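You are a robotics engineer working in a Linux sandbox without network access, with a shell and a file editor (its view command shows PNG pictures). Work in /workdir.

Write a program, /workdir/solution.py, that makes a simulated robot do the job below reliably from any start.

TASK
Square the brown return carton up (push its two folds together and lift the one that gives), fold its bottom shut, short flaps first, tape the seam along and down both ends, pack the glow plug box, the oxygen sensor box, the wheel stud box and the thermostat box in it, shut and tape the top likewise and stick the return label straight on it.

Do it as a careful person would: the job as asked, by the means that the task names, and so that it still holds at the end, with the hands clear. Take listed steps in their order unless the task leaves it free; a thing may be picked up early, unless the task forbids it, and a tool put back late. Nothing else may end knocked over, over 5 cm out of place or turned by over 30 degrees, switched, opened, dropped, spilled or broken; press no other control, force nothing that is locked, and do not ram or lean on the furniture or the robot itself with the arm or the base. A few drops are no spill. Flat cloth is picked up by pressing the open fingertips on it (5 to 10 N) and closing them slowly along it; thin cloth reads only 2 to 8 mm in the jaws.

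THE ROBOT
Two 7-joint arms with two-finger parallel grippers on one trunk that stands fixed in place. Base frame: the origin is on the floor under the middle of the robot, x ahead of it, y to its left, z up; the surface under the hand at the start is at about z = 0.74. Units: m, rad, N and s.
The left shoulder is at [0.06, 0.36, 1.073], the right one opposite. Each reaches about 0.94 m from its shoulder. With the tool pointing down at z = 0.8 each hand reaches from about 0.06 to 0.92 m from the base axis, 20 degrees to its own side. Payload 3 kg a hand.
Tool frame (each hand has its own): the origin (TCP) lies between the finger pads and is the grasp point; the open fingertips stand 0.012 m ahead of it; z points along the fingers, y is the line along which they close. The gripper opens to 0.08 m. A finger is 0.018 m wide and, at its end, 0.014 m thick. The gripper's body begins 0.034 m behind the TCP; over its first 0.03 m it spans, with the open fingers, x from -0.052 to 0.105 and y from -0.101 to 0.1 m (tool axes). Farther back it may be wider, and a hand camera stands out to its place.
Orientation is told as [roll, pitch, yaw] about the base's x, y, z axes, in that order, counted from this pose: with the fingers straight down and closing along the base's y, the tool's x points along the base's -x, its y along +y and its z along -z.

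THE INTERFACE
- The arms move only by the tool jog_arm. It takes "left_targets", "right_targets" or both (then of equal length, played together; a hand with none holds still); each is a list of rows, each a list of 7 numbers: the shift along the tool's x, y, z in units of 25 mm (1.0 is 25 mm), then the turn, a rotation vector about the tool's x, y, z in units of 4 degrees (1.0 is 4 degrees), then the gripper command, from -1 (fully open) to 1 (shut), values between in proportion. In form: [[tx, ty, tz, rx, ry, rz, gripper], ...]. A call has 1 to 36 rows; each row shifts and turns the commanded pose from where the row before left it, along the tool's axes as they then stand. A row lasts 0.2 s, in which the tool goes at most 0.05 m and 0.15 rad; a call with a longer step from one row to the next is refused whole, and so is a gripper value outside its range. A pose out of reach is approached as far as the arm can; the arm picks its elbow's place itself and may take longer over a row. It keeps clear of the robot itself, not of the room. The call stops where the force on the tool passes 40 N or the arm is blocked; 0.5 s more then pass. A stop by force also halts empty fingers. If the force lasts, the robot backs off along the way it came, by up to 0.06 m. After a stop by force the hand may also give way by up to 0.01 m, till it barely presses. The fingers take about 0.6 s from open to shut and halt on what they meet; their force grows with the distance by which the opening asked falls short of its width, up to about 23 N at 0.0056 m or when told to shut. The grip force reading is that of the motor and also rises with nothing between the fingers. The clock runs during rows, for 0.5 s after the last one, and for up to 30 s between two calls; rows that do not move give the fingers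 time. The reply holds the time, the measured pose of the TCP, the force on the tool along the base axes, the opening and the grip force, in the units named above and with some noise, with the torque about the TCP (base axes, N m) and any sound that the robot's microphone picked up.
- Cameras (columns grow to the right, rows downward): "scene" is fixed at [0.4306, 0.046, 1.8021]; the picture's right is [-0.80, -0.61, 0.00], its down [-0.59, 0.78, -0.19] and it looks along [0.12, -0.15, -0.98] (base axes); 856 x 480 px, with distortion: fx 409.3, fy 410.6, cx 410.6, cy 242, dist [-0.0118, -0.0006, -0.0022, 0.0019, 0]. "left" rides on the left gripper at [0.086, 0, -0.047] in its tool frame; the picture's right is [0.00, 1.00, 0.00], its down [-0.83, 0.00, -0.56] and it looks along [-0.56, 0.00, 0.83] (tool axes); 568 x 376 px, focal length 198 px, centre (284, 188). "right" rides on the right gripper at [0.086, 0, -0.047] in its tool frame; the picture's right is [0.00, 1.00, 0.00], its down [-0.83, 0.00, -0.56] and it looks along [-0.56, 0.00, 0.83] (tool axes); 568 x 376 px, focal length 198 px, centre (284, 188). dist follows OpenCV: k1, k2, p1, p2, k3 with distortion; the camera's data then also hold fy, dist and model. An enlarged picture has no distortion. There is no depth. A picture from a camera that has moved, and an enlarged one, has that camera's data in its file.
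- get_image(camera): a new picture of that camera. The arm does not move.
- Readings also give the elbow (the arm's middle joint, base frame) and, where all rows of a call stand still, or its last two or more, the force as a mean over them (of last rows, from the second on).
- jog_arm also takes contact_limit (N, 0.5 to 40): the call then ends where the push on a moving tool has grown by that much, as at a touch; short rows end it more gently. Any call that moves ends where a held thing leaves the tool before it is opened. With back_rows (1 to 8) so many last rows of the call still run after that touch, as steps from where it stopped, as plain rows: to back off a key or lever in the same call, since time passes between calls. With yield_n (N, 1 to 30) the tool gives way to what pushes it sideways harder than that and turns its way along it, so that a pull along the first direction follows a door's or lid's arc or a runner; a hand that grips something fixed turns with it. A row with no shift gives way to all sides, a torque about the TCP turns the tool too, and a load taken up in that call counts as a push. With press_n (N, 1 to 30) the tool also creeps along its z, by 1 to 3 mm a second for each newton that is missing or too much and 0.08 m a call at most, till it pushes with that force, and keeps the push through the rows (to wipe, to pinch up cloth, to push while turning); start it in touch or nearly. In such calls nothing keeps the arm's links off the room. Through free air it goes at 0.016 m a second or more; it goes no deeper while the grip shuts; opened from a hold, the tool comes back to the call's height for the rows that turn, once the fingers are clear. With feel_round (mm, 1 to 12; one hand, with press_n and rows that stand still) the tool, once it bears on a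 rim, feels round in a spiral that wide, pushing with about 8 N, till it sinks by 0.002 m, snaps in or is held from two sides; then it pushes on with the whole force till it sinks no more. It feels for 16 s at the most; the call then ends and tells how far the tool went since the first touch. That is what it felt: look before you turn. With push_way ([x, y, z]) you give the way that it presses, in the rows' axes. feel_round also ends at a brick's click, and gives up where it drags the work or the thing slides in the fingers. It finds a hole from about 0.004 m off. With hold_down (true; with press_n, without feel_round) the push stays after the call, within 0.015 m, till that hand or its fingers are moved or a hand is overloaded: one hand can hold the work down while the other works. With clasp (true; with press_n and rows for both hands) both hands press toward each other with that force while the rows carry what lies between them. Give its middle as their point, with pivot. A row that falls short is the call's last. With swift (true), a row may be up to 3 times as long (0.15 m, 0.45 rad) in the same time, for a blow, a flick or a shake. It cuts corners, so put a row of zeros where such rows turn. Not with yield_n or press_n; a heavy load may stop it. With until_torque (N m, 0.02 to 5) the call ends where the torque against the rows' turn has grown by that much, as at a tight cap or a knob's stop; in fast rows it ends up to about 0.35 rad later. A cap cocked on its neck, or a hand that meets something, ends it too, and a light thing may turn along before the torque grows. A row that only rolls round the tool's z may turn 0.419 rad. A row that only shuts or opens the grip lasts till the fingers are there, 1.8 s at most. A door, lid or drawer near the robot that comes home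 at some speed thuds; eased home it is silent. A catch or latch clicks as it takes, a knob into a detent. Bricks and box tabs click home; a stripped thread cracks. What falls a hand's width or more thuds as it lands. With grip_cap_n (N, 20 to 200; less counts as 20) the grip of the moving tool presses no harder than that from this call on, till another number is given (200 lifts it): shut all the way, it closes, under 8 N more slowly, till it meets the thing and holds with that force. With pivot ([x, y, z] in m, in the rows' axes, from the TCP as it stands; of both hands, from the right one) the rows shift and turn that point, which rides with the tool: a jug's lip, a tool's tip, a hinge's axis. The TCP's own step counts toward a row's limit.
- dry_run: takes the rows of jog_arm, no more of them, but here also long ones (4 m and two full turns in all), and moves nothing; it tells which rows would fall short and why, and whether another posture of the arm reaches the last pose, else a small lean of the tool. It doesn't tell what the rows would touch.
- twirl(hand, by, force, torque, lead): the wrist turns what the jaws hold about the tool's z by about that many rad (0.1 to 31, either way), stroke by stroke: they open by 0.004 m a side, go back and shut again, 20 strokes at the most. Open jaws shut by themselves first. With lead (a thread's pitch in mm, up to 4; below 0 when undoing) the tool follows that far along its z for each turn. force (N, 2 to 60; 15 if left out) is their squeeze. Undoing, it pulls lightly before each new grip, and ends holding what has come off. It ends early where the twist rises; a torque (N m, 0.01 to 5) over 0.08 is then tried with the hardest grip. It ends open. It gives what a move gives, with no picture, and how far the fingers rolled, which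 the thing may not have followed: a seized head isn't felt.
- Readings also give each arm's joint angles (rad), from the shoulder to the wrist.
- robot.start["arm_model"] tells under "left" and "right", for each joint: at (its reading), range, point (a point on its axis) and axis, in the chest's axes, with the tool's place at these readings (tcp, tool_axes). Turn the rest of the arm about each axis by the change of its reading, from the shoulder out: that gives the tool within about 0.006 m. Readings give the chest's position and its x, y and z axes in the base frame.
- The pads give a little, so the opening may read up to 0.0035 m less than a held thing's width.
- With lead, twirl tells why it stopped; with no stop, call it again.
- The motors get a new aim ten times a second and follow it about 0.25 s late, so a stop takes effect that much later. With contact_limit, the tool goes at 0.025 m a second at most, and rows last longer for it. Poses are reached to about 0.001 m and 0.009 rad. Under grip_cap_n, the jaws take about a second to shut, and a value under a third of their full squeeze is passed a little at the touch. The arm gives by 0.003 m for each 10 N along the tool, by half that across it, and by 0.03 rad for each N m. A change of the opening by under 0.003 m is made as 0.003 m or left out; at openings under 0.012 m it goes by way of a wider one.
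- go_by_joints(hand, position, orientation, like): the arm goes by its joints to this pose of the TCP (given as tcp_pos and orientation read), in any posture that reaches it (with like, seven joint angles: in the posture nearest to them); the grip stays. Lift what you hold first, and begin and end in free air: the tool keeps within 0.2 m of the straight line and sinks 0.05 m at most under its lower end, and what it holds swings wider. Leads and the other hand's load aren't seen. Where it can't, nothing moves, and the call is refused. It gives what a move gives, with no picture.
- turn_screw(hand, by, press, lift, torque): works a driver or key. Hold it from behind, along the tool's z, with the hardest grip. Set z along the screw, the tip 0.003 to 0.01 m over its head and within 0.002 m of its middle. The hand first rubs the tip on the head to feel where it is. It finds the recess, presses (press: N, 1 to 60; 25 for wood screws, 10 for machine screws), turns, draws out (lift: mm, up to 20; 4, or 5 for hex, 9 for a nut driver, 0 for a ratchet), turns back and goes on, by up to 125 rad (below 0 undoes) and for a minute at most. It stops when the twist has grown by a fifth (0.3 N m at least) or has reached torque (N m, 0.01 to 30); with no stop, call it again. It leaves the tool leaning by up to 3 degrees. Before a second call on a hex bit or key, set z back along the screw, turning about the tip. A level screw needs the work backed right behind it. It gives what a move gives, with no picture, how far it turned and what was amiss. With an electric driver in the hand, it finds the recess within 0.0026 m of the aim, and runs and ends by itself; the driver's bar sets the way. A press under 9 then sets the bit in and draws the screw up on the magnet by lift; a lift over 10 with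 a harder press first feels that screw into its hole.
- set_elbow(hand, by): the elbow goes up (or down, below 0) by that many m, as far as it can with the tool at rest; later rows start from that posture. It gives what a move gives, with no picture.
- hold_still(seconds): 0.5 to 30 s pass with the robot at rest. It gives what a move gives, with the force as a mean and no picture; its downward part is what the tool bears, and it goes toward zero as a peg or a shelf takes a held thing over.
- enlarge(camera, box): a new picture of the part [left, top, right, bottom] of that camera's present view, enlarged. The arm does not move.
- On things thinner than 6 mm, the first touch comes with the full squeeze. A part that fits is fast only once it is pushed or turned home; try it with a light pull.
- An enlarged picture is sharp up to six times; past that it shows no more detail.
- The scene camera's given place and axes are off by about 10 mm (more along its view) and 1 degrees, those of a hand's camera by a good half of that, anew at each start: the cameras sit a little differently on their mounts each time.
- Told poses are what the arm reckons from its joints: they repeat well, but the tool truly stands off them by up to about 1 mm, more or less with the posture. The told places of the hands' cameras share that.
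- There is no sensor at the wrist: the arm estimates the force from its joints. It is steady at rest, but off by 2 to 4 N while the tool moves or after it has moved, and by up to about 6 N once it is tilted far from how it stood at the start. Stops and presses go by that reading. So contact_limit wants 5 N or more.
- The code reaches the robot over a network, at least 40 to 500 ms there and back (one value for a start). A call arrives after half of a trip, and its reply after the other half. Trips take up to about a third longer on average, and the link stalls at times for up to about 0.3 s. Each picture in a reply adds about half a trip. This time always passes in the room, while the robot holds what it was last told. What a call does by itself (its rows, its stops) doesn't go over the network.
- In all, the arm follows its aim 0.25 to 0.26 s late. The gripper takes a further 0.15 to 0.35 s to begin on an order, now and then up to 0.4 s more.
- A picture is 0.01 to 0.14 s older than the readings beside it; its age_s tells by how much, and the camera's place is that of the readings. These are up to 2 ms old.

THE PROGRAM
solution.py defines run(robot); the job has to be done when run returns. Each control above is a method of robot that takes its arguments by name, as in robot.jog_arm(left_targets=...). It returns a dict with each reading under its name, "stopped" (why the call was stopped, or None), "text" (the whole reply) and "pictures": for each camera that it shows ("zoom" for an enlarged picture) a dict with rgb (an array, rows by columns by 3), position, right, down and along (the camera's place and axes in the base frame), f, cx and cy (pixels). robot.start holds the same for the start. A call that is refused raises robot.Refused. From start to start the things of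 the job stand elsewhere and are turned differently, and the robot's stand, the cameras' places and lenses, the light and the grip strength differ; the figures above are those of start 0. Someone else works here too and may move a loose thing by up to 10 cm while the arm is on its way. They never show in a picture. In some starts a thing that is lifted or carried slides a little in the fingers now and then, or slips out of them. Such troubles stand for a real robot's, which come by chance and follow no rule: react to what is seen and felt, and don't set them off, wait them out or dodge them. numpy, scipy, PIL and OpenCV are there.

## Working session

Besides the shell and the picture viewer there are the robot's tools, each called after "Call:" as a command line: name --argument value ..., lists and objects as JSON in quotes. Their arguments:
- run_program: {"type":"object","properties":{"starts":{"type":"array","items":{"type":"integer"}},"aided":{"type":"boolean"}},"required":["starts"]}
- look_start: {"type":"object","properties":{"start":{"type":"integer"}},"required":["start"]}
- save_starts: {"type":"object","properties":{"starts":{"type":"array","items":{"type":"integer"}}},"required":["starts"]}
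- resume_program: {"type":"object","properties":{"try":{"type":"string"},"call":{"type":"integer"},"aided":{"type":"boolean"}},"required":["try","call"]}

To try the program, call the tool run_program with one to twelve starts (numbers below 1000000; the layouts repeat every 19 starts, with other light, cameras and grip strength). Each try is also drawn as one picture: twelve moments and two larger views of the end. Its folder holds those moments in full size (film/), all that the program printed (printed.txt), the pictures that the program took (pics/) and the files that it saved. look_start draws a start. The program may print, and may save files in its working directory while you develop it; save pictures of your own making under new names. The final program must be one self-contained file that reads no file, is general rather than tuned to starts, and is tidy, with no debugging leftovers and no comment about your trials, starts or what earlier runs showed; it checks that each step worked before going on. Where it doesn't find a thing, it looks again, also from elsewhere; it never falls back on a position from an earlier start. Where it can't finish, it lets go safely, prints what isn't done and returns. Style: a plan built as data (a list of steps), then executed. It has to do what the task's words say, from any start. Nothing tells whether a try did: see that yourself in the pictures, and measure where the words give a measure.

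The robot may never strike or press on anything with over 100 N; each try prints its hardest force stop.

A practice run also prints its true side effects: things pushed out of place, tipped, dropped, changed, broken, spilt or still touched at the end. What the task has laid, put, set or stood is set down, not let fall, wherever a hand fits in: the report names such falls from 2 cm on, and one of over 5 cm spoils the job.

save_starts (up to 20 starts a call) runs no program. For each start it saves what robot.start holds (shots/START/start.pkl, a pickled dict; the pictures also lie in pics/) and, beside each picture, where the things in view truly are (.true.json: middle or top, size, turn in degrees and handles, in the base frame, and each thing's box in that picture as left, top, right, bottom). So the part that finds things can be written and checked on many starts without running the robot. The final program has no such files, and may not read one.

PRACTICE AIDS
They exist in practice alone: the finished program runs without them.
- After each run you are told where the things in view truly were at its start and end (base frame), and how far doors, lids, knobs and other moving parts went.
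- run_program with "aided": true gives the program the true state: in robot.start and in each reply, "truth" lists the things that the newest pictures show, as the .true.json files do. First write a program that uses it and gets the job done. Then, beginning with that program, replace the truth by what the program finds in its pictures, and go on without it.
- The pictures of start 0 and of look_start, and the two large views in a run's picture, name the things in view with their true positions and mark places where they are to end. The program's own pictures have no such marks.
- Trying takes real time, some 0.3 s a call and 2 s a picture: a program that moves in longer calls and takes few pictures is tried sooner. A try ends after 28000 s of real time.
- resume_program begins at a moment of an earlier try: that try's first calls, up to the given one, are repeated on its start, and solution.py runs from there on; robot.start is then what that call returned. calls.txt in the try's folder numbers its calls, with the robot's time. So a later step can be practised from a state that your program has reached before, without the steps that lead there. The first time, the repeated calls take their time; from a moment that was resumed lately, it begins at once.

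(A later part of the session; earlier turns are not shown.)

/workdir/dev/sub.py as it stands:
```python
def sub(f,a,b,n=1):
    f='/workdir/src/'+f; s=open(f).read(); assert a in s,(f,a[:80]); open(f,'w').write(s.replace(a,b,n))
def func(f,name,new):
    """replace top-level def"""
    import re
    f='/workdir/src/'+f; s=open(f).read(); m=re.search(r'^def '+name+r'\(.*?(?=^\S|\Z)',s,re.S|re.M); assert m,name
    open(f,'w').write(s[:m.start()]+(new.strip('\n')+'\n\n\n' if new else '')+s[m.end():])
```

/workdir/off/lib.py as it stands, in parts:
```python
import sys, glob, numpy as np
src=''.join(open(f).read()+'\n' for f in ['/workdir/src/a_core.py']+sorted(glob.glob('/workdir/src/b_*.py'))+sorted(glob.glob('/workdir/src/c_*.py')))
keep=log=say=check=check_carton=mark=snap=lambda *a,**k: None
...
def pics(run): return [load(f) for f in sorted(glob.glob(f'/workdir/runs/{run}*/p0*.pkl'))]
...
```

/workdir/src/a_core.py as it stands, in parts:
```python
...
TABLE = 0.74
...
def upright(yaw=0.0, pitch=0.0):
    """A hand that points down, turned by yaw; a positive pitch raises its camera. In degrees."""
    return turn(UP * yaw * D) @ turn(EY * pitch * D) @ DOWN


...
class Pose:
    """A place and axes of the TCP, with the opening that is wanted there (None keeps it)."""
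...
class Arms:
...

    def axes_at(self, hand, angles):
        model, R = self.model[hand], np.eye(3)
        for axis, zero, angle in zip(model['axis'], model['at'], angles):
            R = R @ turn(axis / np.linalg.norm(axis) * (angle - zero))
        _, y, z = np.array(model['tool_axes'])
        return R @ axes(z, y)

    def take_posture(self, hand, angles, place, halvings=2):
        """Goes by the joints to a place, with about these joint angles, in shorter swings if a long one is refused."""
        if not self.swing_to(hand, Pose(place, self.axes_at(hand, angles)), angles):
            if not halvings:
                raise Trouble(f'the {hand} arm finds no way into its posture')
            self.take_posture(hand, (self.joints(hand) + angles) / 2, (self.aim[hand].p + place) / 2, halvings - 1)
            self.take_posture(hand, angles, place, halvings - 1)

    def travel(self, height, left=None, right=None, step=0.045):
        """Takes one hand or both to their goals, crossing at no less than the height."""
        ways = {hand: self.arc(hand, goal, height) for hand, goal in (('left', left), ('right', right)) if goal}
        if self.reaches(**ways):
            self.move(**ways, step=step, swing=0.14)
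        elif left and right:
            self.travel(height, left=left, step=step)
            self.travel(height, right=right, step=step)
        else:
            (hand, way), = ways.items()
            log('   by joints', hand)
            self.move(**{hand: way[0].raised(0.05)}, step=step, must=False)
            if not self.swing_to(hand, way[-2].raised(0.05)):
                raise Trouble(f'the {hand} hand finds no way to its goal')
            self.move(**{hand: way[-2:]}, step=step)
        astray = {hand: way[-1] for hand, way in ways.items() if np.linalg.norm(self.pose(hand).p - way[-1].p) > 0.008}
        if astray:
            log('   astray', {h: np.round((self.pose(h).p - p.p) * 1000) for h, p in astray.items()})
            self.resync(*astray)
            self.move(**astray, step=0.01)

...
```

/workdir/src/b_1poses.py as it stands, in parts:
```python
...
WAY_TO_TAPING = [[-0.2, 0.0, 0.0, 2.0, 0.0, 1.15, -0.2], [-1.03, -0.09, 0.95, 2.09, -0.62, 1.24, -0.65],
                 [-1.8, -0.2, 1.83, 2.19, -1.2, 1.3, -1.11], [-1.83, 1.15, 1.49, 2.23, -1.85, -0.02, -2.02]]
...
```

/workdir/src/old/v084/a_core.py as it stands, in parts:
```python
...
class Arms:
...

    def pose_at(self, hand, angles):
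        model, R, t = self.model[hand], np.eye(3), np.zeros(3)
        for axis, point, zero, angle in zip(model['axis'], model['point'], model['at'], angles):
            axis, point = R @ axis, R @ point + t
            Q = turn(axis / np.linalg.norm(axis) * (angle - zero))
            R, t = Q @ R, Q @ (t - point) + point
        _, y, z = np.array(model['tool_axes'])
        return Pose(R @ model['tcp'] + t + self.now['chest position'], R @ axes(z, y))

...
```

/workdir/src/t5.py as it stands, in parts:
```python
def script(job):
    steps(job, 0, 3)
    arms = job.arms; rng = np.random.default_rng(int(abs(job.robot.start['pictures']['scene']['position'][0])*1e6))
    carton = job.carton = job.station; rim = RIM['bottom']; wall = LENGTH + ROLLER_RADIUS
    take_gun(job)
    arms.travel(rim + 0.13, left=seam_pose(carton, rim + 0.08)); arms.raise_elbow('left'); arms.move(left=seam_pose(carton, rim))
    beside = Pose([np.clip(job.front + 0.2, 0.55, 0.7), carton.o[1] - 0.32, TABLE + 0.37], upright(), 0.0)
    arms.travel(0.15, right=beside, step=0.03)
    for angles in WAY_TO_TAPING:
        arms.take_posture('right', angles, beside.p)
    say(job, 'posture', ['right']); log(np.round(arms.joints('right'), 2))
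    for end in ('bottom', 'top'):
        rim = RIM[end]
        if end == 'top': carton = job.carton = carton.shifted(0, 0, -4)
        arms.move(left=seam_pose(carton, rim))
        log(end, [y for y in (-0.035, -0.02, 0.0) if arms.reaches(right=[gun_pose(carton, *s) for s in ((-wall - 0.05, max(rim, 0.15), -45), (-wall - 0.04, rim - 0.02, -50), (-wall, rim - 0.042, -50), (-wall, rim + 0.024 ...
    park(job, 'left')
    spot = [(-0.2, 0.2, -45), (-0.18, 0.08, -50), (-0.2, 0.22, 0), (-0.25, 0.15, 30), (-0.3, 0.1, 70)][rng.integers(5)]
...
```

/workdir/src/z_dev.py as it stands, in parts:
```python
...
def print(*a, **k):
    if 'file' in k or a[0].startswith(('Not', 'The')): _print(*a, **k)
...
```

Call:
run_program --starts '[82,84,76,91,77,75,79,83]' --aided true

```text
start 82: the program ran to its end; ended at 112 s after 105 calls; force stops 0; side effects: none; picture: runs/093_start82/film.png
truly, at the start (base frame, m): brown return carton middle [0.404, -0.193, 0.742], turned -87.0 degrees; glow plug box middle [0.305, 0.076, 0.754], turned 73.0 degrees; brown return carton inside top [0.36, -0.196, 0.828], turned -87.0 degrees; oxygen sensor box middle [0.425, 0.05, 0.762], turned -93.0 degrees; wheel stud box middle [0.359, 0.182, 0.76], turned -179.0 degrees; thermostat box middle [0.408, 0.255, 0.765], turned 1.0 degrees; return label middle [0.555, 0.095, 0.815], turned -90.0 degrees; label feeder middle [0.581, 0.095, 0.777], turned -90.0 degrees; brown return carton back top flap middle [0.508, -0.357, 0.752], turned to 0.0 degrees (shut 90.0, open 0.0); brown return carton back wall middle [0.415, -0.363, 0.752], turned to 178.0 degrees (shut 90.0, open 0.0); brown return carton front top flap middle [0.498, -0.187, 0.742], turned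 to 0.0 degrees (shut 90.0, open 0.0); brown return carton left top flap middle [0.492, -0.153, 0.749], turned to 0.0 degrees (shut 90.0, open 0.0); brown return carton left wall middle [0.402, -0.158, 0.749], turned to 2.0 degrees (shut 90.0, open 0.0); brown return carton back bottom flap middle [0.321, -0.368, 0.752], turned to 0.0 degrees (shut 90.0, open 0.0); brown return carton front bottom flap middle [0.311, -0.199, 0.742], turned to 0.0 degrees (shut 90.0, open 0.0); brown return carton left bottom flap middle [0.312, -0.164, 0.749], turned to 0.0 degrees (shut 90.0, open 0.0)
truly, at the end (base frame, m): glow plug box middle [0.305, 0.076, 0.754], turned 73.0 degrees; brown return carton inside top [0.328, -0.146, 0.828], turned -76.0 degrees; oxygen sensor box middle [0.423, 0.053, 0.762], turned -92.0 degrees; wheel stud box middle [0.359, 0.182, 0.76], turned -179.0 degrees; thermostat box middle [0.408, 0.255, 0.765], turned 1.0 degrees; return label middle [0.555, 0.095, 0.815], turned -90.0 degrees; red tape gun middle [0.508, -0.699, 0.789], turned 105.0 degrees
truly, parts that move: brown return carton back top flap turns from 90 (shut) to 0 (open) degrees: 0 at the start, -0.2 to 0 on the way, -0.2 at the end; brown return carton back wall turns from 90 (shut) to 0 (open) degrees: 178 at the start, 178 to 178 on the way, 178 at the end; brown return carton front top flap turns from 90 (shut) to 0 (open) degrees: 0 at the start, 0 to 0 on the way, 0 at the end; brown return carton left top flap turns from 90 (shut) to 0 (open) degrees: 0 at the start, 0 to 0 on the way, 0 at the end; brown return carton left wall turns from 90 (shut) to 0 (open) degrees: 2 at the start, 2 to 2 on the way, 2 at the end; brown return carton back bottom flap turns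 from 90 (shut) to 0 (open) degrees: 0 at the start, -0.1 to 0 on the way, -0.1 at the end; brown return carton front bottom flap turns from 90 (shut) to 0 (open) degrees: 0 at the start, 0 to 0 on the way, 0 at the end; brown return carton left bottom flap turns from 90 (shut) to 0 (open) degrees: 0 at the start, 0 to 0 on the way, 0 at the end

start 84: the program ran to its end; ended at 64 s after 71 calls; force stops 0; side effects: pr gun is still touched; picture: runs/093_start84/film.png
truly, at the start (base frame, m): brown return carton middle [0.742, -0.166, 0.742], turned -93.0 degrees; glow plug box middle [0.603, 0.112, 0.754], turned -115.0 degrees; brown return carton inside top [0.698, -0.164, 0.828], turned -93.0 degrees; oxygen sensor box middle [0.635, 0.235, 0.762], turned -16.0 degrees; wheel stud box middle [0.738, 0.109, 0.76], turned 43.0 degrees; thermostat box middle [0.726, 0.011, 0.765], turned -116.0 degrees; return label middle [0.874, 0.045, 0.815], turned -105.0 degrees; brown return carton front bottom flap middle [0.649, -0.161, 0.742], turned to 0.0 degrees (shut 90.0, open 0.0); brown return carton back bottom flap middle [0.64, -0.331, 0.752], turned to 0.0 degrees (shut 90.0, open 0.0); brown return carton left bottom flap middle [0.654, -0.126, 0.749], turned to 0.0 degrees (shut 90.0, open 0.0); brown return carton back wall middle [0.734, -0.336, 0.752], turned to 178.0 degrees (shut 90.0, open 0.0); brown return carton left wall middle [0.744, -0.131, 0.749], turned to 2.0 degrees (shut 90.0, open 0.0); brown return carton front top flap middle [0.836, -0.171, 0.742], turned to 0.0 degrees (shut 90.0, open 0.0); brown return carton left top flap middle [0.834, -0.136, 0.749], turned to 0.0 degrees (shut 90.0, open 0.0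); brown return carton back top flap middle [0.827, -0.341, 0.752], turned to 0.0 degrees (shut 90.0, open 0.0); label feeder middle [0.9, 0.039, 0.777], turned -105.0 degrees
truly, at the end (base frame, m): glow plug box middle [0.603, 0.112, 0.754], turned -115.0 degrees; brown return carton inside top [0.698, -0.164, 0.828], turned -93.0 degrees; oxygen sensor box middle [0.635, 0.235, 0.762], turned -16.0 degrees; wheel stud box middle [0.738, 0.109, 0.76], turned 43.0 degrees; thermostat box middle [0.726, 0.011, 0.765], turned -116.0 degrees; return label middle [0.874, 0.045, 0.815], turned -105.0 degrees; red tape gun middle [0.698, -0.461, 1.058], turned 28.0 degrees; brown return carton left bottom flap middle [0.654, -0.126, 0.749], turned to 0.0 degrees (shut 90.0, open 0.0); brown return carton front bottom flap middle [0.649, -0.161, 0.742], turned to 0.0 degrees (shut 90.0, open 0.0); brown return carton left wall middle [0.744, -0.131, 0.749], turned to 2.0 degrees (shut 90.0, open 0.0); brown return carton left top flap middle [0.834, -0.136, 0.749], turned to 0.0 degrees (shut 90.0, open 0.0); brown return carton front top flap middle [0.836, -0.171, 0.742], turned to 0.0 degrees (shut 90.0, open 0.0); label feeder middle [0.9, 0.039, 0.777], turned -105.0 degrees; brown return carton back bottom flap middle [0.64, -0.331, 0.752], turned to 0.0 degrees (shut 90.0, open 0.0); brown return carton back wall middle [0.734, -0.336, 0.752], turned to 178.0 degrees (shut 90.0, open 0.0); brown return carton back top flap middle [0.827, -0.341, 0.752], turned to 0.0 degrees (shut 90.0, open 0.0)
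truly, parts that move: brown return carton front bottom flap turns from 90 (shut) to 0 (open) degrees: 0 at the start, 0 to 0 on the way, 0 at the end; brown return carton back bottom flap turns from 90 (shut) to 0 (open) degrees: 0 at the start, 0 to 0 on the way, 0 at the end; brown return carton left bottom flap turns from 90 (shut) to 0 (open) degrees: 0 at the start, 0 to 0 on the way, 0 at the end; brown return carton back wall turns from 90 (shut) to 0 (open) degrees: 178 at the start, 178 to 178 on the way, 178 at the end; brown return carton left wall turns from 90 (shut) to 0 (open) degrees: 2 at the start, 2 to 2 on the way, 2 at the end; brown return carton front top flap turns from 90 (shut) to 0 (open) degrees: 0 at the start, 0 to 0 on the way, 0 at the end; brown return carton left top flap turns from 90 (shut) to 0 (open) degrees: 0 at the start, 0 to 0 on the way, 0 at the end; brown return carton back top flap turns from 90 (shut) to 0 (open) degrees: 0 at the start, 0 to 0 on the way, 0 at the end

start 76: the program ran to its end; ended at 69 s after 76 calls; force stops 0; side effects: pr gun is still touched; picture: runs/093_start76/film.png
truly, at the start (base frame, m): brown return carton middle [0.6, -0.165, 0.742], turned -90.0 degrees; glow plug box middle [0.655, 0.221, 0.754], turned 79.0 degrees; brown return carton inside top [0.555, -0.165, 0.828], turned -90.0 degrees; oxygen sensor box middle [0.597, 0.029, 0.762], turned 47.0 degrees; wheel stud box middle [0.492, 0.152, 0.76], turned 50.0 degrees; thermostat box middle [0.486, 0.035, 0.765], turned 131.0 degrees; return label middle [0.705, 0.095, 0.815], turned -90.0 degrees; brown return carton front bottom flap middle [0.506, -0.165, 0.742], turned to 0.0 degrees (shut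 90.0, open 0.0); brown return carton left bottom flap middle [0.51, -0.13, 0.749], turned to 0.0 degrees (shut 90.0, open 0.0); brown return carton back bottom flap middle [0.506, -0.335, 0.752], turned to 0.0 degrees (shut 90.0, open 0.0); brown return carton left wall middle [0.6, -0.13, 0.749], turned to 2.0 degrees (shut 90.0, open 0.0); brown return carton back wall middle [0.6, -0.335, 0.752], turned to 178.0 degrees (shut 90.0, open 0.0); label feeder middle [0.731, 0.095, 0.777], turned -90.0 degrees; brown return carton left top flap middle [0.69, -0.13, 0.749], turned to 0.0 degrees (shut 90.0, open 0.0); brown return carton front top flap middle [0.694, -0.165, 0.742], turned to 0.0 degrees (shut 90.0, open 0.0); brown return carton back top flap middle [0.694, -0.335, 0.752], turned to 0.0 degrees (shut 90.0, open 0.0)
truly, at the end (base frame, m): glow plug box middle [0.655, 0.221, 0.754], turned 79.0 degrees; brown return carton inside top [0.555, -0.165, 0.828], turned -90.0 degrees; oxygen sensor box middle [0.597, 0.029, 0.762], turned 47.0 degrees; wheel stud box middle [0.492, 0.152, 0.76], turned 50.0 degrees; thermostat box middle [0.486, 0.035, 0.765], turned 131.0 degrees; return label middle [0.705, 0.095, 0.815], turned -90.0 degrees; red tape gun middle [0.587, -0.539, 1.058], turned 35.0 degrees; brown return carton left bottom flap middle [0.51, -0.13, 0.749], turned to 0.0 degrees (shut 90.0, open 0.0); brown return carton left wall middle [0.6, -0.13, 0.749], turned to 2.0 degrees (shut 90.0, open 0.0); brown return carton front bottom flap middle [0.506, -0.165, 0.742], turned to 0.0 degrees (shut 90.0, open 0.0); brown return carton left top flap middle [0.69, -0.13, 0.749], turned to 0.0 degrees (shut 90.0, open 0.0); brown return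 carton front top flap middle [0.694, -0.165, 0.742], turned to 0.0 degrees (shut 90.0, open 0.0); brown return carton back bottom flap middle [0.506, -0.335, 0.752], turned to 0.0 degrees (shut 90.0, open 0.0); brown return carton back wall middle [0.6, -0.335, 0.752], turned to 178.0 degrees (shut 90.0, open 0.0); brown return carton back top flap middle [0.694, -0.335, 0.752], turned to 0.0 degrees (shut 90.0, open 0.0); label feeder middle [0.731, 0.095, 0.777], turned -90.0 degrees
truly, parts that move: brown return carton front bottom flap turns from 90 (shut) to 0 (open) degrees: 0 at the start, 0 to 0 on the way, 0 at the end; brown return carton left bottom flap turns from 90 (shut) to 0 (open) degrees: 0 at the start, 0 to 0 on the way, 0 at the end; brown return carton back bottom flap turns from 90 (shut) to 0 (open) degrees: 0 at the start, 0 to 0 on the way, 0 at the end; brown return carton left wall turns from 90 (shut) to 0 (open) degrees: 2 at the start, 2 to 2 on the way, 2 at the end; brown return carton back wall turns from 90 (shut) to 0 (open) degrees: 178 at the start, 178 to 178 on the way, 178 at the end; brown return carton left top flap turns from 90 (shut) to 0 (open) degrees: 0 at the start, 0 to 0 on the way, 0 at the end; brown return carton front top flap turns from 90 (shut) to 0 (open) degrees: 0 at the start, 0 to 0 on the way, 0 at the end; brown return carton back top flap turns from 90 (shut) to 0 (open) degrees: 0 at the start, 0 to 0 on the way, 0 at the end

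start 91: the program ran to its end; ended at 76 s after 71 calls; force stops 0; side effects: pr gun is still touched; picture: runs/093_start91/film.png
truly, at the start (base frame, m): brown return carton middle [0.563, -0.284, 0.742], turned -77.0 degrees; glow plug box middle [0.519, -0.042, 0.754], turned -88.0 degrees; brown return carton inside top [0.52, -0.295, 0.828], turned -77.0 degrees; oxygen sensor box middle [0.62, -0.094, 0.762], turned -2.0 degrees; wheel stud box middle [0.536, 0.118, 0.76], turned -141.0 degrees; thermostat box middle [0.668, -0.004, 0.765], turned 104.0 degrees; return label middle [0.783, 0.01, 0.815], turned -99.0 degrees; brown return carton back wall middle [0.603, -0.449, 0.752], turned to 178.0 degrees (shut 90.0, open 0.0); brown return carton back bottom flap middle [0.511, -0.471, 0.752], turned to 0.0 degrees (shut 90.0, open 0.0); brown return carton back top flap middle [0.694, -0.428, 0.752], turned to 0.0 degrees (shut 90.0, open 0.0); brown return carton left wall middle [0.555, -0.25, 0.749], turned to 2.0 degrees (shut 90.0, open 0.0); brown return carton front bottom flap middle [0.472, -0.306, 0.742], turned to 0.0 degrees (shut 90.0, open 0.0); brown return carton left bottom flap middle [0.468, -0.271, 0.749], turned to 0.0 degrees (shut 90.0, open 0.0); brown return carton front top flap middle [0.655, -0.262, 0.742], turned to 0.0 degrees (shut 90.0, open 0.0); brown return carton left top flap middle [0.643, -0.229, 0.749], turned to 0.0 degrees (shut 90.0, open 0.0); label feeder middle [0.808, 0.006, 0.777], turned -99.0 degrees
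truly, at the end (base frame, m): brown return carton middle [0.563, -0.284, 0.742], turned -77.0 degrees; glow plug box middle [0.519, -0.042, 0.754], turned -88.0 degrees; brown return carton inside top [0.52, -0.295, 0.828], turned -77.0 degrees; oxygen sensor box middle [0.62, -0.094, 0.762], turned -2.0 degrees; wheel stud box middle [0.536, 0.118, 0.76], turned -141.0 degrees; thermostat box middle [0.668, -0.004, 0.765], turned 104.0 degrees; return label middle [0.783, 0.01, 0.815], turned -99.0 degrees; red tape gun middle [0.643, -0.513, 1.058], turned 30.0 degrees; brown return carton left wall middle [0.555, -0.25, 0.749], turned to 2.0 degrees (shut 90.0, open 0.0); brown return carton left top flap middle [0.643, -0.229, 0.749], turned to 0.0 degrees (shut 90.0, open 0.0); brown return carton front top flap middle [0.655, -0.262, 0.742], turned to 0.0 degrees (shut 90.0, open 0.0); brown return carton left bottom flap middle [0.468, -0.271, 0.749], turned to 0.0 degrees (shut 90.0, open 0.0); brown return carton front bottom flap middle [0.472, -0.306, 0.742], turned to 0.0 degrees (shut 90.0, open 0.0); label feeder middle [0.808, 0.006, 0.777], turned -99.0 degrees; brown return carton back wall middle [0.603, -0.449, 0.752], turned to 178.0 degrees (shut 90.0, open 0.0); brown return carton back top flap middle [0.694, -0.428, 0.752], turned to 0.0 degrees (shut 90.0, open 0.0)
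truly, parts that move: brown return carton back wall turns from 90 (shut) to 0 (open) degrees: 178 at the start, 178 to 178 on the way, 178 at the end; brown return carton back bottom flap turns from 90 (shut) to 0 (open) degrees: 0 at the start, 0 to 0 on the way, 0 at the end; brown return carton back top flap turns from 90 (shut) to 0 (open) degrees: 0 at the start, 0 to 0 on the way, 0 at the end; brown return carton left wall turns from 90 (shut) to 0 (open) degrees: 2 at the start, 2 to 2 on the way, 2 at the end; brown return carton front bottom flap turns from 90 (shut) to 0 (open) degrees: 0 at the start, 0 to 0 on the way, 0 at the end; brown return carton left bottom flap turns from 90 (shut) to 0 (open) degrees: 0 at the start, 0 to 0 on the way, 0 at the end; brown return carton front top flap turns from 90 (shut) to 0 (open) degrees: 0 at the start, 0 to 0 on the way, 0 at the end; brown return carton left top flap turns from 90 (shut) to 0 (open) degrees: 0 at the start, 0 to 0 on the way, 0 at the end

start 77: the program ran to its end; ended at 81 s after 72 calls; force stops 0; side effects: pr gun is still touched; picture: runs/093_start77/film.png
truly, at the start (base frame, m): brown return carton middle [0.7, -0.065, 0.742], turned -90.0 degrees; glow plug box middle [0.552, 0.184, 0.754], turned 175.0 degrees; brown return carton inside top [0.655, -0.065, 0.828], turned -90.0 degrees; oxygen sensor box middle [0.688, 0.144, 0.762], turned -120.0 degrees; wheel stud box middle [0.594, 0.322, 0.76], turned -155.0 degrees; thermostat box middle [0.68, 0.349, 0.765], turned -151.0 degrees; return label middle [0.805, 0.195, 0.815], turned -90.0 degrees; brown return carton back bottom flap middle [0.606, -0.235, 0.752], turned to 0.0 degrees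 (shut 90.0, open 0.0); brown return carton back wall middle [0.7, -0.235, 0.752], turned to 178.0 degrees (shut 90.0, open 0.0); brown return carton front bottom flap middle [0.606, -0.065, 0.742], turned to 0.0 degrees (shut 90.0, open 0.0); brown return carton left bottom flap middle [0.61, -0.03, 0.749], turned to 0.0 degrees (shut 90.0, open 0.0); brown return carton left wall middle [0.7, -0.03, 0.749], turned to 2.0 degrees (shut 90.0, open 0.0); brown return carton back top flap middle [0.794, -0.235, 0.752], turned to 0.0 degrees (shut 90.0, open 0.0); brown return carton front top flap middle [0.794, -0.065, 0.742], turned to 0.0 degrees (shut 90.0, open 0.0); brown return carton left top flap middle [0.79, -0.03, 0.749], turned to 0.0 degrees (shut 90.0, open 0.0); label feeder middle [0.831, 0.195, 0.777], turned -90.0 degrees
truly, at the end (base frame, m): glow plug box middle [0.552, 0.184, 0.754], turned 175.0 degrees; brown return carton inside top [0.655, -0.065, 0.828], turned -90.0 degrees; oxygen sensor box middle [0.688, 0.144, 0.762], turned -120.0 degrees; wheel stud box middle [0.594, 0.322, 0.76], turned -155.0 degrees; thermostat box middle [0.68, 0.349, 0.765], turned -151.0 degrees; return label middle [0.805, 0.195, 0.815], turned -90.0 degrees; red tape gun middle [0.693, -0.474, 1.058], turned 29.0 degrees; brown return carton left bottom flap middle [0.61, -0.03, 0.749], turned to 0.0 degrees (shut 90.0, open 0.0); brown return carton front bottom flap middle [0.606, -0.065, 0.742], turned to 0.0 degrees (shut 90.0, open 0.0); brown return carton left wall middle [0.7, -0.03, 0.749], turned to 2.0 degrees (shut 90.0, open 0.0); brown return carton back bottom flap middle [0.606, -0.235, 0.752], turned to 0.0 degrees (shut 90.0, open 0.0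); brown return carton left top flap middle [0.79, -0.03, 0.749], turned to 0.0 degrees (shut 90.0, open 0.0); brown return carton front top flap middle [0.794, -0.065, 0.742], turned to 0.0 degrees (shut 90.0, open 0.0); brown return carton back wall middle [0.7, -0.235, 0.752], turned to 178.0 degrees (shut 90.0, open 0.0); brown return carton back top flap middle [0.794, -0.235, 0.752], turned to 0.0 degrees (shut 90.0, open 0.0); label feeder middle [0.831, 0.195, 0.777], turned -90.0 degrees
truly, parts that move: brown return carton back bottom flap turns from 90 (shut) to 0 (open) degrees: 0 at the start, 0 to 0 on the way, 0 at the end; brown return carton back wall turns from 90 (shut) to 0 (open) degrees: 178 at the start, 178 to 178 on the way, 178 at the end; brown return carton front bottom flap turns from 90 (shut) to 0 (open) degrees: 0 at the start, 0 to 0 on the way, 0 at the end; brown return carton left bottom flap turns from 90 (shut) to 0 (open) degrees: 0 at the start, 0 to 0 on the way, 0 at the end; brown return carton left wall turns from 90 (shut) to 0 (open) degrees: 2 at the start, 2 to 2 on the way, 2 at the end; brown return carton back top flap turns from 90 (shut) to 0 (open) degrees: 0 at the start, 0 to 0 on the way, 0 at the end; brown return carton front top flap turns from 90 (shut) to 0 (open) degrees: 0 at the start, 0 to 0 on the way, 0 at the end; brown return carton left top flap turns from 90 (shut) to 0 (open) degrees: 0 at the start, 0 to 0 on the way, 0 at the end

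start 75: the program ran to its end; ended at 85 s after 76 calls; force stops 0; side effects: pr gun is still touched; picture: runs/093_start75/film.png
truly, at the start (base frame, m): brown return carton middle [0.715, -0.202, 0.742], turned -88.0 degrees; glow plug box middle [0.56, -0.023, 0.754], turned 100.0 degrees; brown return carton inside top [0.671, -0.203, 0.828], turned -88.0 degrees; oxygen sensor box middle [0.707, 0.001, 0.762], turned -104.0 degrees; wheel stud box middle [0.623, 0.236, 0.76], turned -153.0 degrees; thermostat box middle [0.721, 0.183, 0.765], turned -163.0 degrees; return label middle [0.829, 0.089, 0.815], turned -117.0 degrees; brown return carton front bottom flap middle [0.622, -0.204, 0.742], turned to 0.0 degrees (shut 90.0, open 0.0); brown return carton left bottom flap middle [0.625, -0.169, 0.749], turned to 0.0 degrees (shut 90.0, open 0.0); brown return carton back bottom flap middle [0.626, -0.374, 0.752], turned to 0.0 degrees (shut 90.0, open 0.0); brown return carton left wall middle [0.714, -0.167, 0.749], turned to 2.0 degrees (shut 90.0, open 0.0); brown return carton back wall middle [0.72, -0.372, 0.752], turned to 178.0 degrees (shut 90.0, open 0.0); label feeder middle [0.852, 0.077, 0.777], turned -117.0 degrees; brown return carton left top flap middle [0.804, -0.164, 0.749], turned to 0.0 degrees (shut 90.0, open 0.0); brown return carton front top flap middle [0.809, -0.199, 0.742], turned to 0.0 degrees (shut 90.0, open 0.0)
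truly, at the end (base frame, m): glow plug box middle [0.56, -0.023, 0.754], turned 100.0 degrees; brown return carton inside top [0.671, -0.203, 0.828], turned -88.0 degrees; oxygen sensor box middle [0.707, 0.001, 0.762], turned -104.0 degrees; wheel stud box middle [0.623, 0.236, 0.76], turned -153.0 degrees; thermostat box middle [0.721, 0.183, 0.765], turned -163.0 degrees; return label middle [0.829, 0.089, 0.815], turned -117.0 degrees; red tape gun middle [0.691, -0.473, 1.057], turned 28.0 degrees; brown return carton left bottom flap middle [0.625, -0.169, 0.749], turned to 0.0 degrees (shut 90.0, open 0.0); brown return carton left wall middle [0.714, -0.167, 0.749], turned to 2.0 degrees (shut 90.0, open 0.0); brown return carton front bottom flap middle [0.622, -0.204, 0.742], turned to 0.0 degrees (shut 90.0, open 0.0); brown return carton left top flap middle [0.804, -0.164, 0.749], turned to 0.0 degrees (shut 90.0, open 0.0); brown return carton front top flap middle [0.809, -0.199, 0.742], turned to 0.0 degrees (shut 90.0, open 0.0); label feeder middle [0.852, 0.077, 0.777], turned -117.0 degrees; brown return carton back bottom flap middle [0.626, -0.374, 0.752], turned to 0.0 degrees (shut 90.0, open 0.0); brown return carton back wall middle [0.72, -0.372, 0.752], turned to 178.0 degrees (shut 90.0, open 0.0); brown return carton back top flap middle [0.814, -0.369, 0.752], turned to 0.0 degrees (shut 90.0, open 0.0)
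truly, parts that move: brown return carton front bottom flap turns from 90 (shut) to 0 (open) degrees: 0 at the start, 0 to 0 on the way, 0 at the end; brown return carton left bottom flap turns from 90 (shut) to 0 (open) degrees: 0 at the start, 0 to 0 on the way, 0 at the end; brown return carton back bottom flap turns from 90 (shut) to 0 (open) degrees: 0 at the start, 0 to 0 on the way, 0 at the end; brown return carton left wall turns from 90 (shut) to 0 (open) degrees: 2 at the start, 2 to 2 on the way, 2 at the end; brown return carton back wall turns from 90 (shut) to 0 (open) degrees: 178 at the start, 178 to 178 on the way, 178 at the end; brown return carton left top flap turns from 90 (shut) to 0 (open) degrees: 0 at the start, 0 to 0 on the way, 0 at the end; brown return carton front top flap turns from 90 (shut) to 0 (open) degrees: 0 at the start, 0 to 0 on the way, 0 at the end; brown return carton back top flap turns from 90 (shut) to 0 (open) degrees: 0 at the start, 0 to 0 on the way, 0 at the end

start 79: the program ran to its end; ended at 68 s after 71 calls; force stops 0; side effects: pr gun is still touched; picture: runs/093_start79/film.png
truly, at the start (base frame, m): brown return carton middle [0.626, -0.242, 0.742], turned -102.0 degrees; glow plug box middle [0.566, 0.254, 0.754], turned -81.0 degrees; brown return carton inside top [0.582, -0.233, 0.828], turned -102.0 degrees; oxygen sensor box middle [0.479, 0.053, 0.762], turned -77.0 degrees; wheel stud box middle [0.653, 0.225, 0.76], turned 23.0 degrees; thermostat box middle [0.46, -0.106, 0.765], turned -2.0 degrees; return label middle [0.638, 0.035, 0.815], turned -74.0 degrees; brown return carton front bottom flap middle [0.534, -0.222, 0.742], turned to 0.0 degrees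 (shut 90.0, open 0.0); brown return carton back bottom flap middle [0.498, -0.388, 0.752], turned to 0.0 degrees (shut 90.0, open 0.0); brown return carton left bottom flap middle [0.545, -0.189, 0.749], turned to 0.0 degrees (shut 90.0, open 0.0); brown return carton back wall middle [0.59, -0.408, 0.752], turned to 178.0 degrees (shut 90.0, open 0.0); brown return carton left wall middle [0.633, -0.208, 0.749], turned to 2.0 degrees (shut 90.0, open 0.0); label feeder middle [0.663, 0.042, 0.777], turned -74.0 degrees; brown return carton front top flap middle [0.717, -0.262, 0.742], turned to 0.0 degrees (shut 90.0, open 0.0); brown return carton left top flap middle [0.721, -0.227, 0.749], turned to 0.0 degrees (shut 90.0, open 0.0); brown return carton back top flap middle [0.681, -0.428, 0.752], turned to 0.0 degrees (shut 90.0, open 0.0)
truly, at the end (base frame, m): glow plug box middle [0.566, 0.254, 0.754], turned -81.0 degrees; brown return carton inside top [0.582, -0.233, 0.828], turned -102.0 degrees; oxygen sensor box middle [0.479, 0.053, 0.762], turned -77.0 degrees; wheel stud box middle [0.653, 0.225, 0.76], turned 23.0 degrees; thermostat box middle [0.46, -0.106, 0.765], turned -2.0 degrees; return label middle [0.638, 0.035, 0.815], turned -74.0 degrees; red tape gun middle [0.586, -0.515, 1.059], turned 30.0 degrees; brown return carton left bottom flap middle [0.545, -0.189, 0.749], turned to 0.0 degrees (shut 90.0, open 0.0); brown return carton front bottom flap middle [0.534, -0.222, 0.742], turned to 0.0 degrees (shut 90.0, open 0.0); brown return carton left wall middle [0.633, -0.208, 0.749], turned to 2.0 degrees (shut 90.0, open 0.0); label feeder middle [0.663, 0.042, 0.777], turned -74.0 degrees; brown return carton left top flap middle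 [0.721, -0.227, 0.749], turned to 0.0 degrees (shut 90.0, open 0.0); brown return carton front top flap middle [0.717, -0.262, 0.742], turned to 0.0 degrees (shut 90.0, open 0.0); brown return carton back bottom flap middle [0.498, -0.388, 0.752], turned to 0.0 degrees (shut 90.0, open 0.0); brown return carton back wall middle [0.59, -0.408, 0.752], turned to 178.0 degrees (shut 90.0, open 0.0); brown return carton back top flap middle [0.681, -0.428, 0.752], turned to 0.0 degrees (shut 90.0, open 0.0)
truly, parts that move: brown return carton front bottom flap turns from 90 (shut) to 0 (open) degrees: 0 at the start, 0 to 0 on the way, 0 at the end; brown return carton back bottom flap turns from 90 (shut) to 0 (open) degrees: 0 at the start, 0 to 0 on the way, 0 at the end; brown return carton left bottom flap turns from 90 (shut) to 0 (open) degrees: 0 at the start, 0 to 0 on the way, 0 at the end; brown return carton back wall turns from 90 (shut) to 0 (open) degrees: 178 at the start, 178 to 178 on the way, 178 at the end; brown return carton left wall turns from 90 (shut) to 0 (open) degrees: 2 at the start, 2 to 2 on the way, 2 at the end; brown return carton front top flap turns from 90 (shut) to 0 (open) degrees: 0 at the start, 0 to 0 on the way, 0 at the end; brown return carton left top flap turns from 90 (shut) to 0 (open) degrees: 0 at the start, 0 to 0 on the way, 0 at the end; brown return carton back top flap turns from 90 (shut) to 0 (open) degrees: 0 at the start, 0 to 0 on the way, 0 at the end

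start 83: the program ran to its end; ended at 64 s after 71 calls; force stops 0; side effects: pr gun is still touched; picture: runs/093_start83/film.png
truly, at the start (base frame, m): brown return carton middle [0.631, -0.091, 0.742], turned -91.0 degrees; glow plug box middle [0.407, -0.154, 0.754], turned 36.0 degrees; brown return carton inside top [0.586, -0.09, 0.828], turned -91.0 degrees; oxygen sensor box middle [0.484, 0.095, 0.762], turned -94.0 degrees; wheel stud box middle [0.397, 0.2, 0.76], turned -68.0 degrees; thermostat box middle [0.423, -0.03, 0.765], turned -48.0 degrees; return label middle [0.632, 0.117, 0.815], turned -69.0 degrees; label feeder middle [0.656, 0.126, 0.777], turned -69.0 degrees; brown return carton back bottom flap middle [0.533, -0.259, 0.752], turned to 0.0 degrees (shut 90.0, open 0.0); brown return carton back wall middle [0.627, -0.261, 0.752], turned to 178.0 degrees (shut 90.0, open 0.0); brown return carton front bottom flap middle [0.537, -0.089, 0.742], turned to 0.0 degrees (shut 90.0, open 0.0); brown return carton back top flap middle [0.721, -0.263, 0.752], turned to 0.0 degrees (shut 90.0, open 0.0); brown return carton left bottom flap middle [0.542, -0.054, 0.749], turned to 0.0 degrees (shut 90.0, open 0.0); brown return carton left wall middle [0.632, -0.056, 0.749], turned to 2.0 degrees (shut 90.0, open 0.0); brown return carton left top flap middle [0.722, -0.058, 0.749], turned to 0.0 degrees (shut 90.0, open 0.0); brown return carton front top flap middle [0.725, -0.093, 0.742], turned to 0.0 degrees (shut 90.0, open 0.0)
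truly, at the end (base frame, m): glow plug box middle [0.407, -0.154, 0.754], turned 36.0 degrees; brown return carton inside top [0.586, -0.09, 0.828], turned -91.0 degrees; oxygen sensor box middle [0.484, 0.095, 0.762], turned -94.0 degrees; wheel stud box middle [0.397, 0.2, 0.76], turned -68.0 degrees; thermostat box middle [0.423, -0.03, 0.765], turned -48.0 degrees; return label middle [0.632, 0.117, 0.815], turned -69.0 degrees; red tape gun middle [0.519, -0.531, 1.066], turned 152.0 degrees; brown return carton front bottom flap middle [0.537, -0.089, 0.742], turned to 0.0 degrees (shut 90.0, open 0.0); brown return carton left bottom flap middle [0.542, -0.054, 0.749], turned to 0.0 degrees (shut 90.0, open 0.0); brown return carton left wall middle [0.632, -0.056, 0.749], turned to 2.0 degrees (shut 90.0, open 0.0); brown return carton back bottom flap middle [0.533, -0.259, 0.752], turned to 0.0 degrees (shut 90.0, open 0.0); brown return carton back wall middle [0.627, -0.261, 0.752], turned to 178.0 degrees (shut 90.0, open 0.0); brown return carton left top flap middle [0.722, -0.058, 0.749], turned to 0.0 degrees (shut 90.0, open 0.0); brown return carton front top flap middle [0.725, -0.093, 0.742], turned to 0.0 degrees (shut 90.0, open 0.0); brown return carton back top flap middle [0.721, -0.263, 0.752], turned to 0.0 degrees (shut 90.0, open 0.0); label feeder middle [0.656, 0.126, 0.777], turned -69.0 degrees
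truly, parts that move: brown return carton back bottom flap turns from 90 (shut) to 0 (open) degrees: 0 at the start, 0 to 0 on the way, 0 at the end; brown return carton back wall turns from 90 (shut) to 0 (open) degrees: 178 at the start, 178 to 178 on the way, 178 at the end; brown return carton front bottom flap turns from 90 (shut) to 0 (open) degrees: 0 at the start, 0 to 0 on the way, 0 at the end; brown return carton back top flap turns from 90 (shut) to 0 (open) degrees: 0 at the start, 0 to 0 on the way, 0 at the end; brown return carton left bottom flap turns from 90 (shut) to 0 (open) degrees: 0 at the start, 0 to 0 on the way, 0 at the end; brown return carton left wall turns from 90 (shut) to 0 (open) degrees: 2 at the start, 2 to 2 on the way, 2 at the end; brown return carton left top flap turns from 90 (shut) to 0 (open) degrees: 0 at the start, 0 to 0 on the way, 0 at the end; brown return carton front top flap turns from 90 (shut) to 0 (open) degrees: 0 at the start, 0 to 0 on the way, 0 at the end
```

```bash
cd /workdir; dev/LL | grep -vE "^==|^left|^station|grip \||END" | cut -c1-260
```

```text
##### 093_start75
#34   see oxygen sensor box  err [1. 3.] 0
   REFUSED go_by_joints it found no way there; nothing moved
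   REFUSED go_by_joints it found no way there; nothing moved
   REFUSED go_by_joints it found no way there; nothing moved
ile "solution.py", line 250, in take_posture
<run_path>.Trouble: the right arm finds no way into its posture

#73   S fail glow=[-48,146,14]/100/0 oxygen=[101,152,22]/-104/0 red=[28,-316,317]/28/82
##### 093_start76
#34   see oxygen sensor box  err [-1.  3.] 1
#51   see tape gun  err [1. 4.] 1
   REFUSED go_by_joints it found no way there; nothing moved
   REFUSED go_by_joints it found no way there; nothing moved
   REFUSED go_by_joints it found no way there; nothing moved
ile "solution.py", line 250, in take_posture
<run_path>.Trouble: the right arm finds no way into its posture

#73   S fail red=[-22,-314,319]/35/85
##### 093_start77
#34   see wheel stud box  err [ 4. -1.] 0
   REFUSED go_by_joints it found no way there; nothing moved
   REFUSED go_by_joints it found no way there; nothing moved
   REFUSED go_by_joints it found no way there; nothing moved
ile "solution.py", line 250, in take_posture
<run_path>.Trouble: the right arm finds no way into its posture

#69   S fail red=[30,-316,318]/30/81
##### 093_start79
   REFUSED go_by_joints it found no way there; nothing moved
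   REFUSED go_by_joints it found no way there; nothing moved
   REFUSED go_by_joints it found no way there; nothing moved
ile "solution.py", line 250, in take_posture
<run_path>.Trouble: the right arm finds no way into its posture

#68   S fail red=[-13,-316,319]/29/86 thermostat=[-81,106,25]/-2/0
##### 093_start82
#34   see oxygen sensor box  err [-1.  3.] 0
   REFUSED go_by_joints it found no way there; nothing moved
   REFUSED go_by_joints it found no way there; nothing moved
#73 t=75 posture | r e=[0,0,0] F=[-2,-2,-3] g=22.1/40
[-2.03  0.86  1.41  2.16 -2.21 -0.43 -1.55]
#77   !dry_run right hand would fall short: row 6 (row 6: the arm would meet the other arm; short by 0.007 m and 0.0 rad; no clear posture reaches the last pose from here; it does with the tool turned by [0.087, 0.0
bottom [-0.035, -0.02]
#81   !dry_run right hand would fall short: row 6 (row 6: the arm would meet the other arm; short by 0.022 m and 0.0 rad; no clear posture reaches the last pose from here; it does with the tool turned by [0.175, 0.0
top [-0.035, -0.02]
drop (-0.25, 0.15, 30)
#85   !jog_arm heard: thud
#86   MOVED red tape gun [  1 -13  -5] -1
#91   S  red=[21,-449,49]/105/90
{'name': 'red tape gun', 'centre': [0.508, -0.699, 0.789], 'size': [0.307, 0.125, 0.058], 'yaw': 105.0, 'tilt': 90, 'foot_top_z': [0.676, 0.903], 'handles': [[0.533, -0.789, 0.772]]}
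##### 093_start83
   REFUSED go_by_joints it found no way there; nothing moved
   REFUSED go_by_joints it found no way there; nothing moved
   REFUSED go_by_joints it found no way there; nothing moved
/ 2, (self.aim[hand].p + place) / 2, halvings - 1)
<run_path>.Trouble: the right arm finds no way into its posture

#68   S fail glow=[-138,79,14]/36/0 red=[-80,-311,326]/152/73 thermostat=[-105,199,25]/-48/0
##### 093_start84
   REFUSED go_by_joints it found no way there; nothing moved
   REFUSED go_by_joints it found no way there; nothing moved
   REFUSED go_by_joints it found no way there; nothing moved
ile "solution.py", line 250, in take_posture
<run_path>.Trouble: the right arm finds no way into its posture

#68   S fail red=[19,-315,318]/28/82 thermostat=[98,151,25]/-116/0
##### 093_start91
#44   see flat carton  err [0. 4.] 0
   REFUSED go_by_joints it found no way there; nothing moved
   REFUSED go_by_joints it found no way there; nothing moved
   REFUSED go_by_joints it found no way there; nothing moved
ile "solution.py", line 250, in take_posture
<run_path>.Trouble: the right arm finds no way into its posture

#68   S fail carton=[-24,-82,2]/-77/0 glow=[-33,164,14]/-88/0 oxygen=[59,99,22]/-2/0 red=[24,-319,318]/30/83 thermostat=[119,181,25]/104/0
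```

```bash
cd /workdir/off; grep -c REFUSED ../runs/08[48]_*/log.txt | tr '\n' ' '; echo; tail -12 ../runs/093_start76/calls.txt | cut -c1-330; python3 - <<'E'
from lib import *
for s in (75,76,79,83,84):
    d=pics(f'093_start{s}')[-1]; print(s,np.round(d['right_joint angles'],2),d['right_tcp_pos'])
E
grep -h "hold |" ../runs/088_*/log.txt | head -3
```

```text
../runs/084_start58/log.txt:0 ../runs/084_start59/log.txt:0 ../runs/084_start61/log.txt:2 ../runs/084_start62/log.txt:0 ../runs/084_start64/log.txt:0 ../runs/084_start65/log.txt:0 ../runs/084_start66/log.txt:0 ../runs/084_start67/log.txt:0 ../runs/088_start61/log.txt:0 ../runs/088_start68/log.txt:0 ../runs/088_start69/log.txt:0 ../runs/088_start70/log.txt:0 ../runs/088_start71/log.txt:0 ../runs/088_start72/log.txt:0 
62 53.4 s dry_run
63 57.7 s jog_arm
64 58.6 s set_elbow
65 59.8 s jog_arm
66 59.9 s dry_run
67 63.1 s jog_arm
68 63.9 s go_by_joints
69 66.0 s go_by_joints
70 67.6 s go_by_joints
71 68.7 s go_by_joints
72 68.9 s get_image
73 69.0 s enlarge
75 [-0.88  0.5   1.14  1.82 -1.52  1.62 -0.76] [0.6937, -0.4827, 1.1099]
76 [-1.24  0.14  1.26  2.12 -1.33  1.4  -0.87] [0.5985, -0.5449, 1.1095]
79 [-1.26  0.18  1.35  2.11 -1.32  1.48 -0.85] [0.597, -0.5204, 1.1104]
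83 [-1.2  -0.48  0.93  2.48 -0.79  0.53 -1.78] [0.5499, -0.5324, 1.1094]
84 [-0.85  0.52  1.14  1.8  -1.53  1.63 -0.74] [0.7003, -0.4695, 1.1096]
#233 t=407 hold | l e=[2,0,11] F=[2,2,20] g=78.6 @@ [0.6, 0.5, 0.1, 1.9, 0.5, 0.5, -1.1]
#270 t=472 hold | l e=[1,0,6] F=[-1,2,10] g=79.5 @@ [0.4, 0.8, 0.5, 1.3, -0.4, 1.1, -0.4]
#552 t=1017 hold | l e=[1,1,9] F=[-1,3,20] g=79.2 @@ [0.3, 0.7, 0.5, 1.8, 0.1, 0.4, -0.9]
```

```bash
cd /workdir/src; grep -n "def pose_at" -A10 old/v084/a_core.py; python3 - <<'E'
exec(open('/workdir/dev/sub.py').read())
import re
old=open('old/v084/a_core.py').read(); new=open('a_core.py').read()
a=old[old.index('    def pose_at'):old.index('    def travel')]
b=new[new.index('    def axes_at'):new.index('    def travel')]
sub('a_core.py',b,a)
for f in ('c_4things.py','t5.py'):
    sub(f,"""    arms.travel(0.15, right=beside, step=0.03)
    for angles in WAY_TO_TAPING:
        arms.take_posture('right', angles, beside.p)""","""    arms.travel(0.15, right=arms.pose_at('right', WAY_TO_TAPING[0]), step=0.03)
    for angles in WAY_TO_TAPING:
        arms.take_posture('right', angles)""")
sub('c_4things.py',"    beside = Pose([np.clip(job.front + 0.2, 0.55, 0.7), carton.o[1] - 0.32, TABLE + 0.37], upright(), 0.0)\n","")
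sub('t5.py',"angles, beside.p)","angles)")
E
./B t5.py
```

```text
236:    def pose_at(self, hand, angles):
237-        model, R, t = self.model[hand], np.eye(3), np.zeros(3)
238-        for axis, point, zero, angle in zip(model['axis'], model['point'], model['at'], angles):
239-            axis, point = R @ axis, R @ point + t
240-            Q = turn(axis / np.linalg.norm(axis) * (angle - zero))
241-            R, t = Q @ R, Q @ (t - point) + point
242-        _, y, z = np.array(model['tool_axes'])
243-        return Pose(R @ model['tcp'] + t + self.now['chest position'], R @ axes(z, y))
244-
245-    def take_posture(self, hand, angles):
246-        """Goes by the joints to these joint angles, in shorter swings if a long one is refused."""
```

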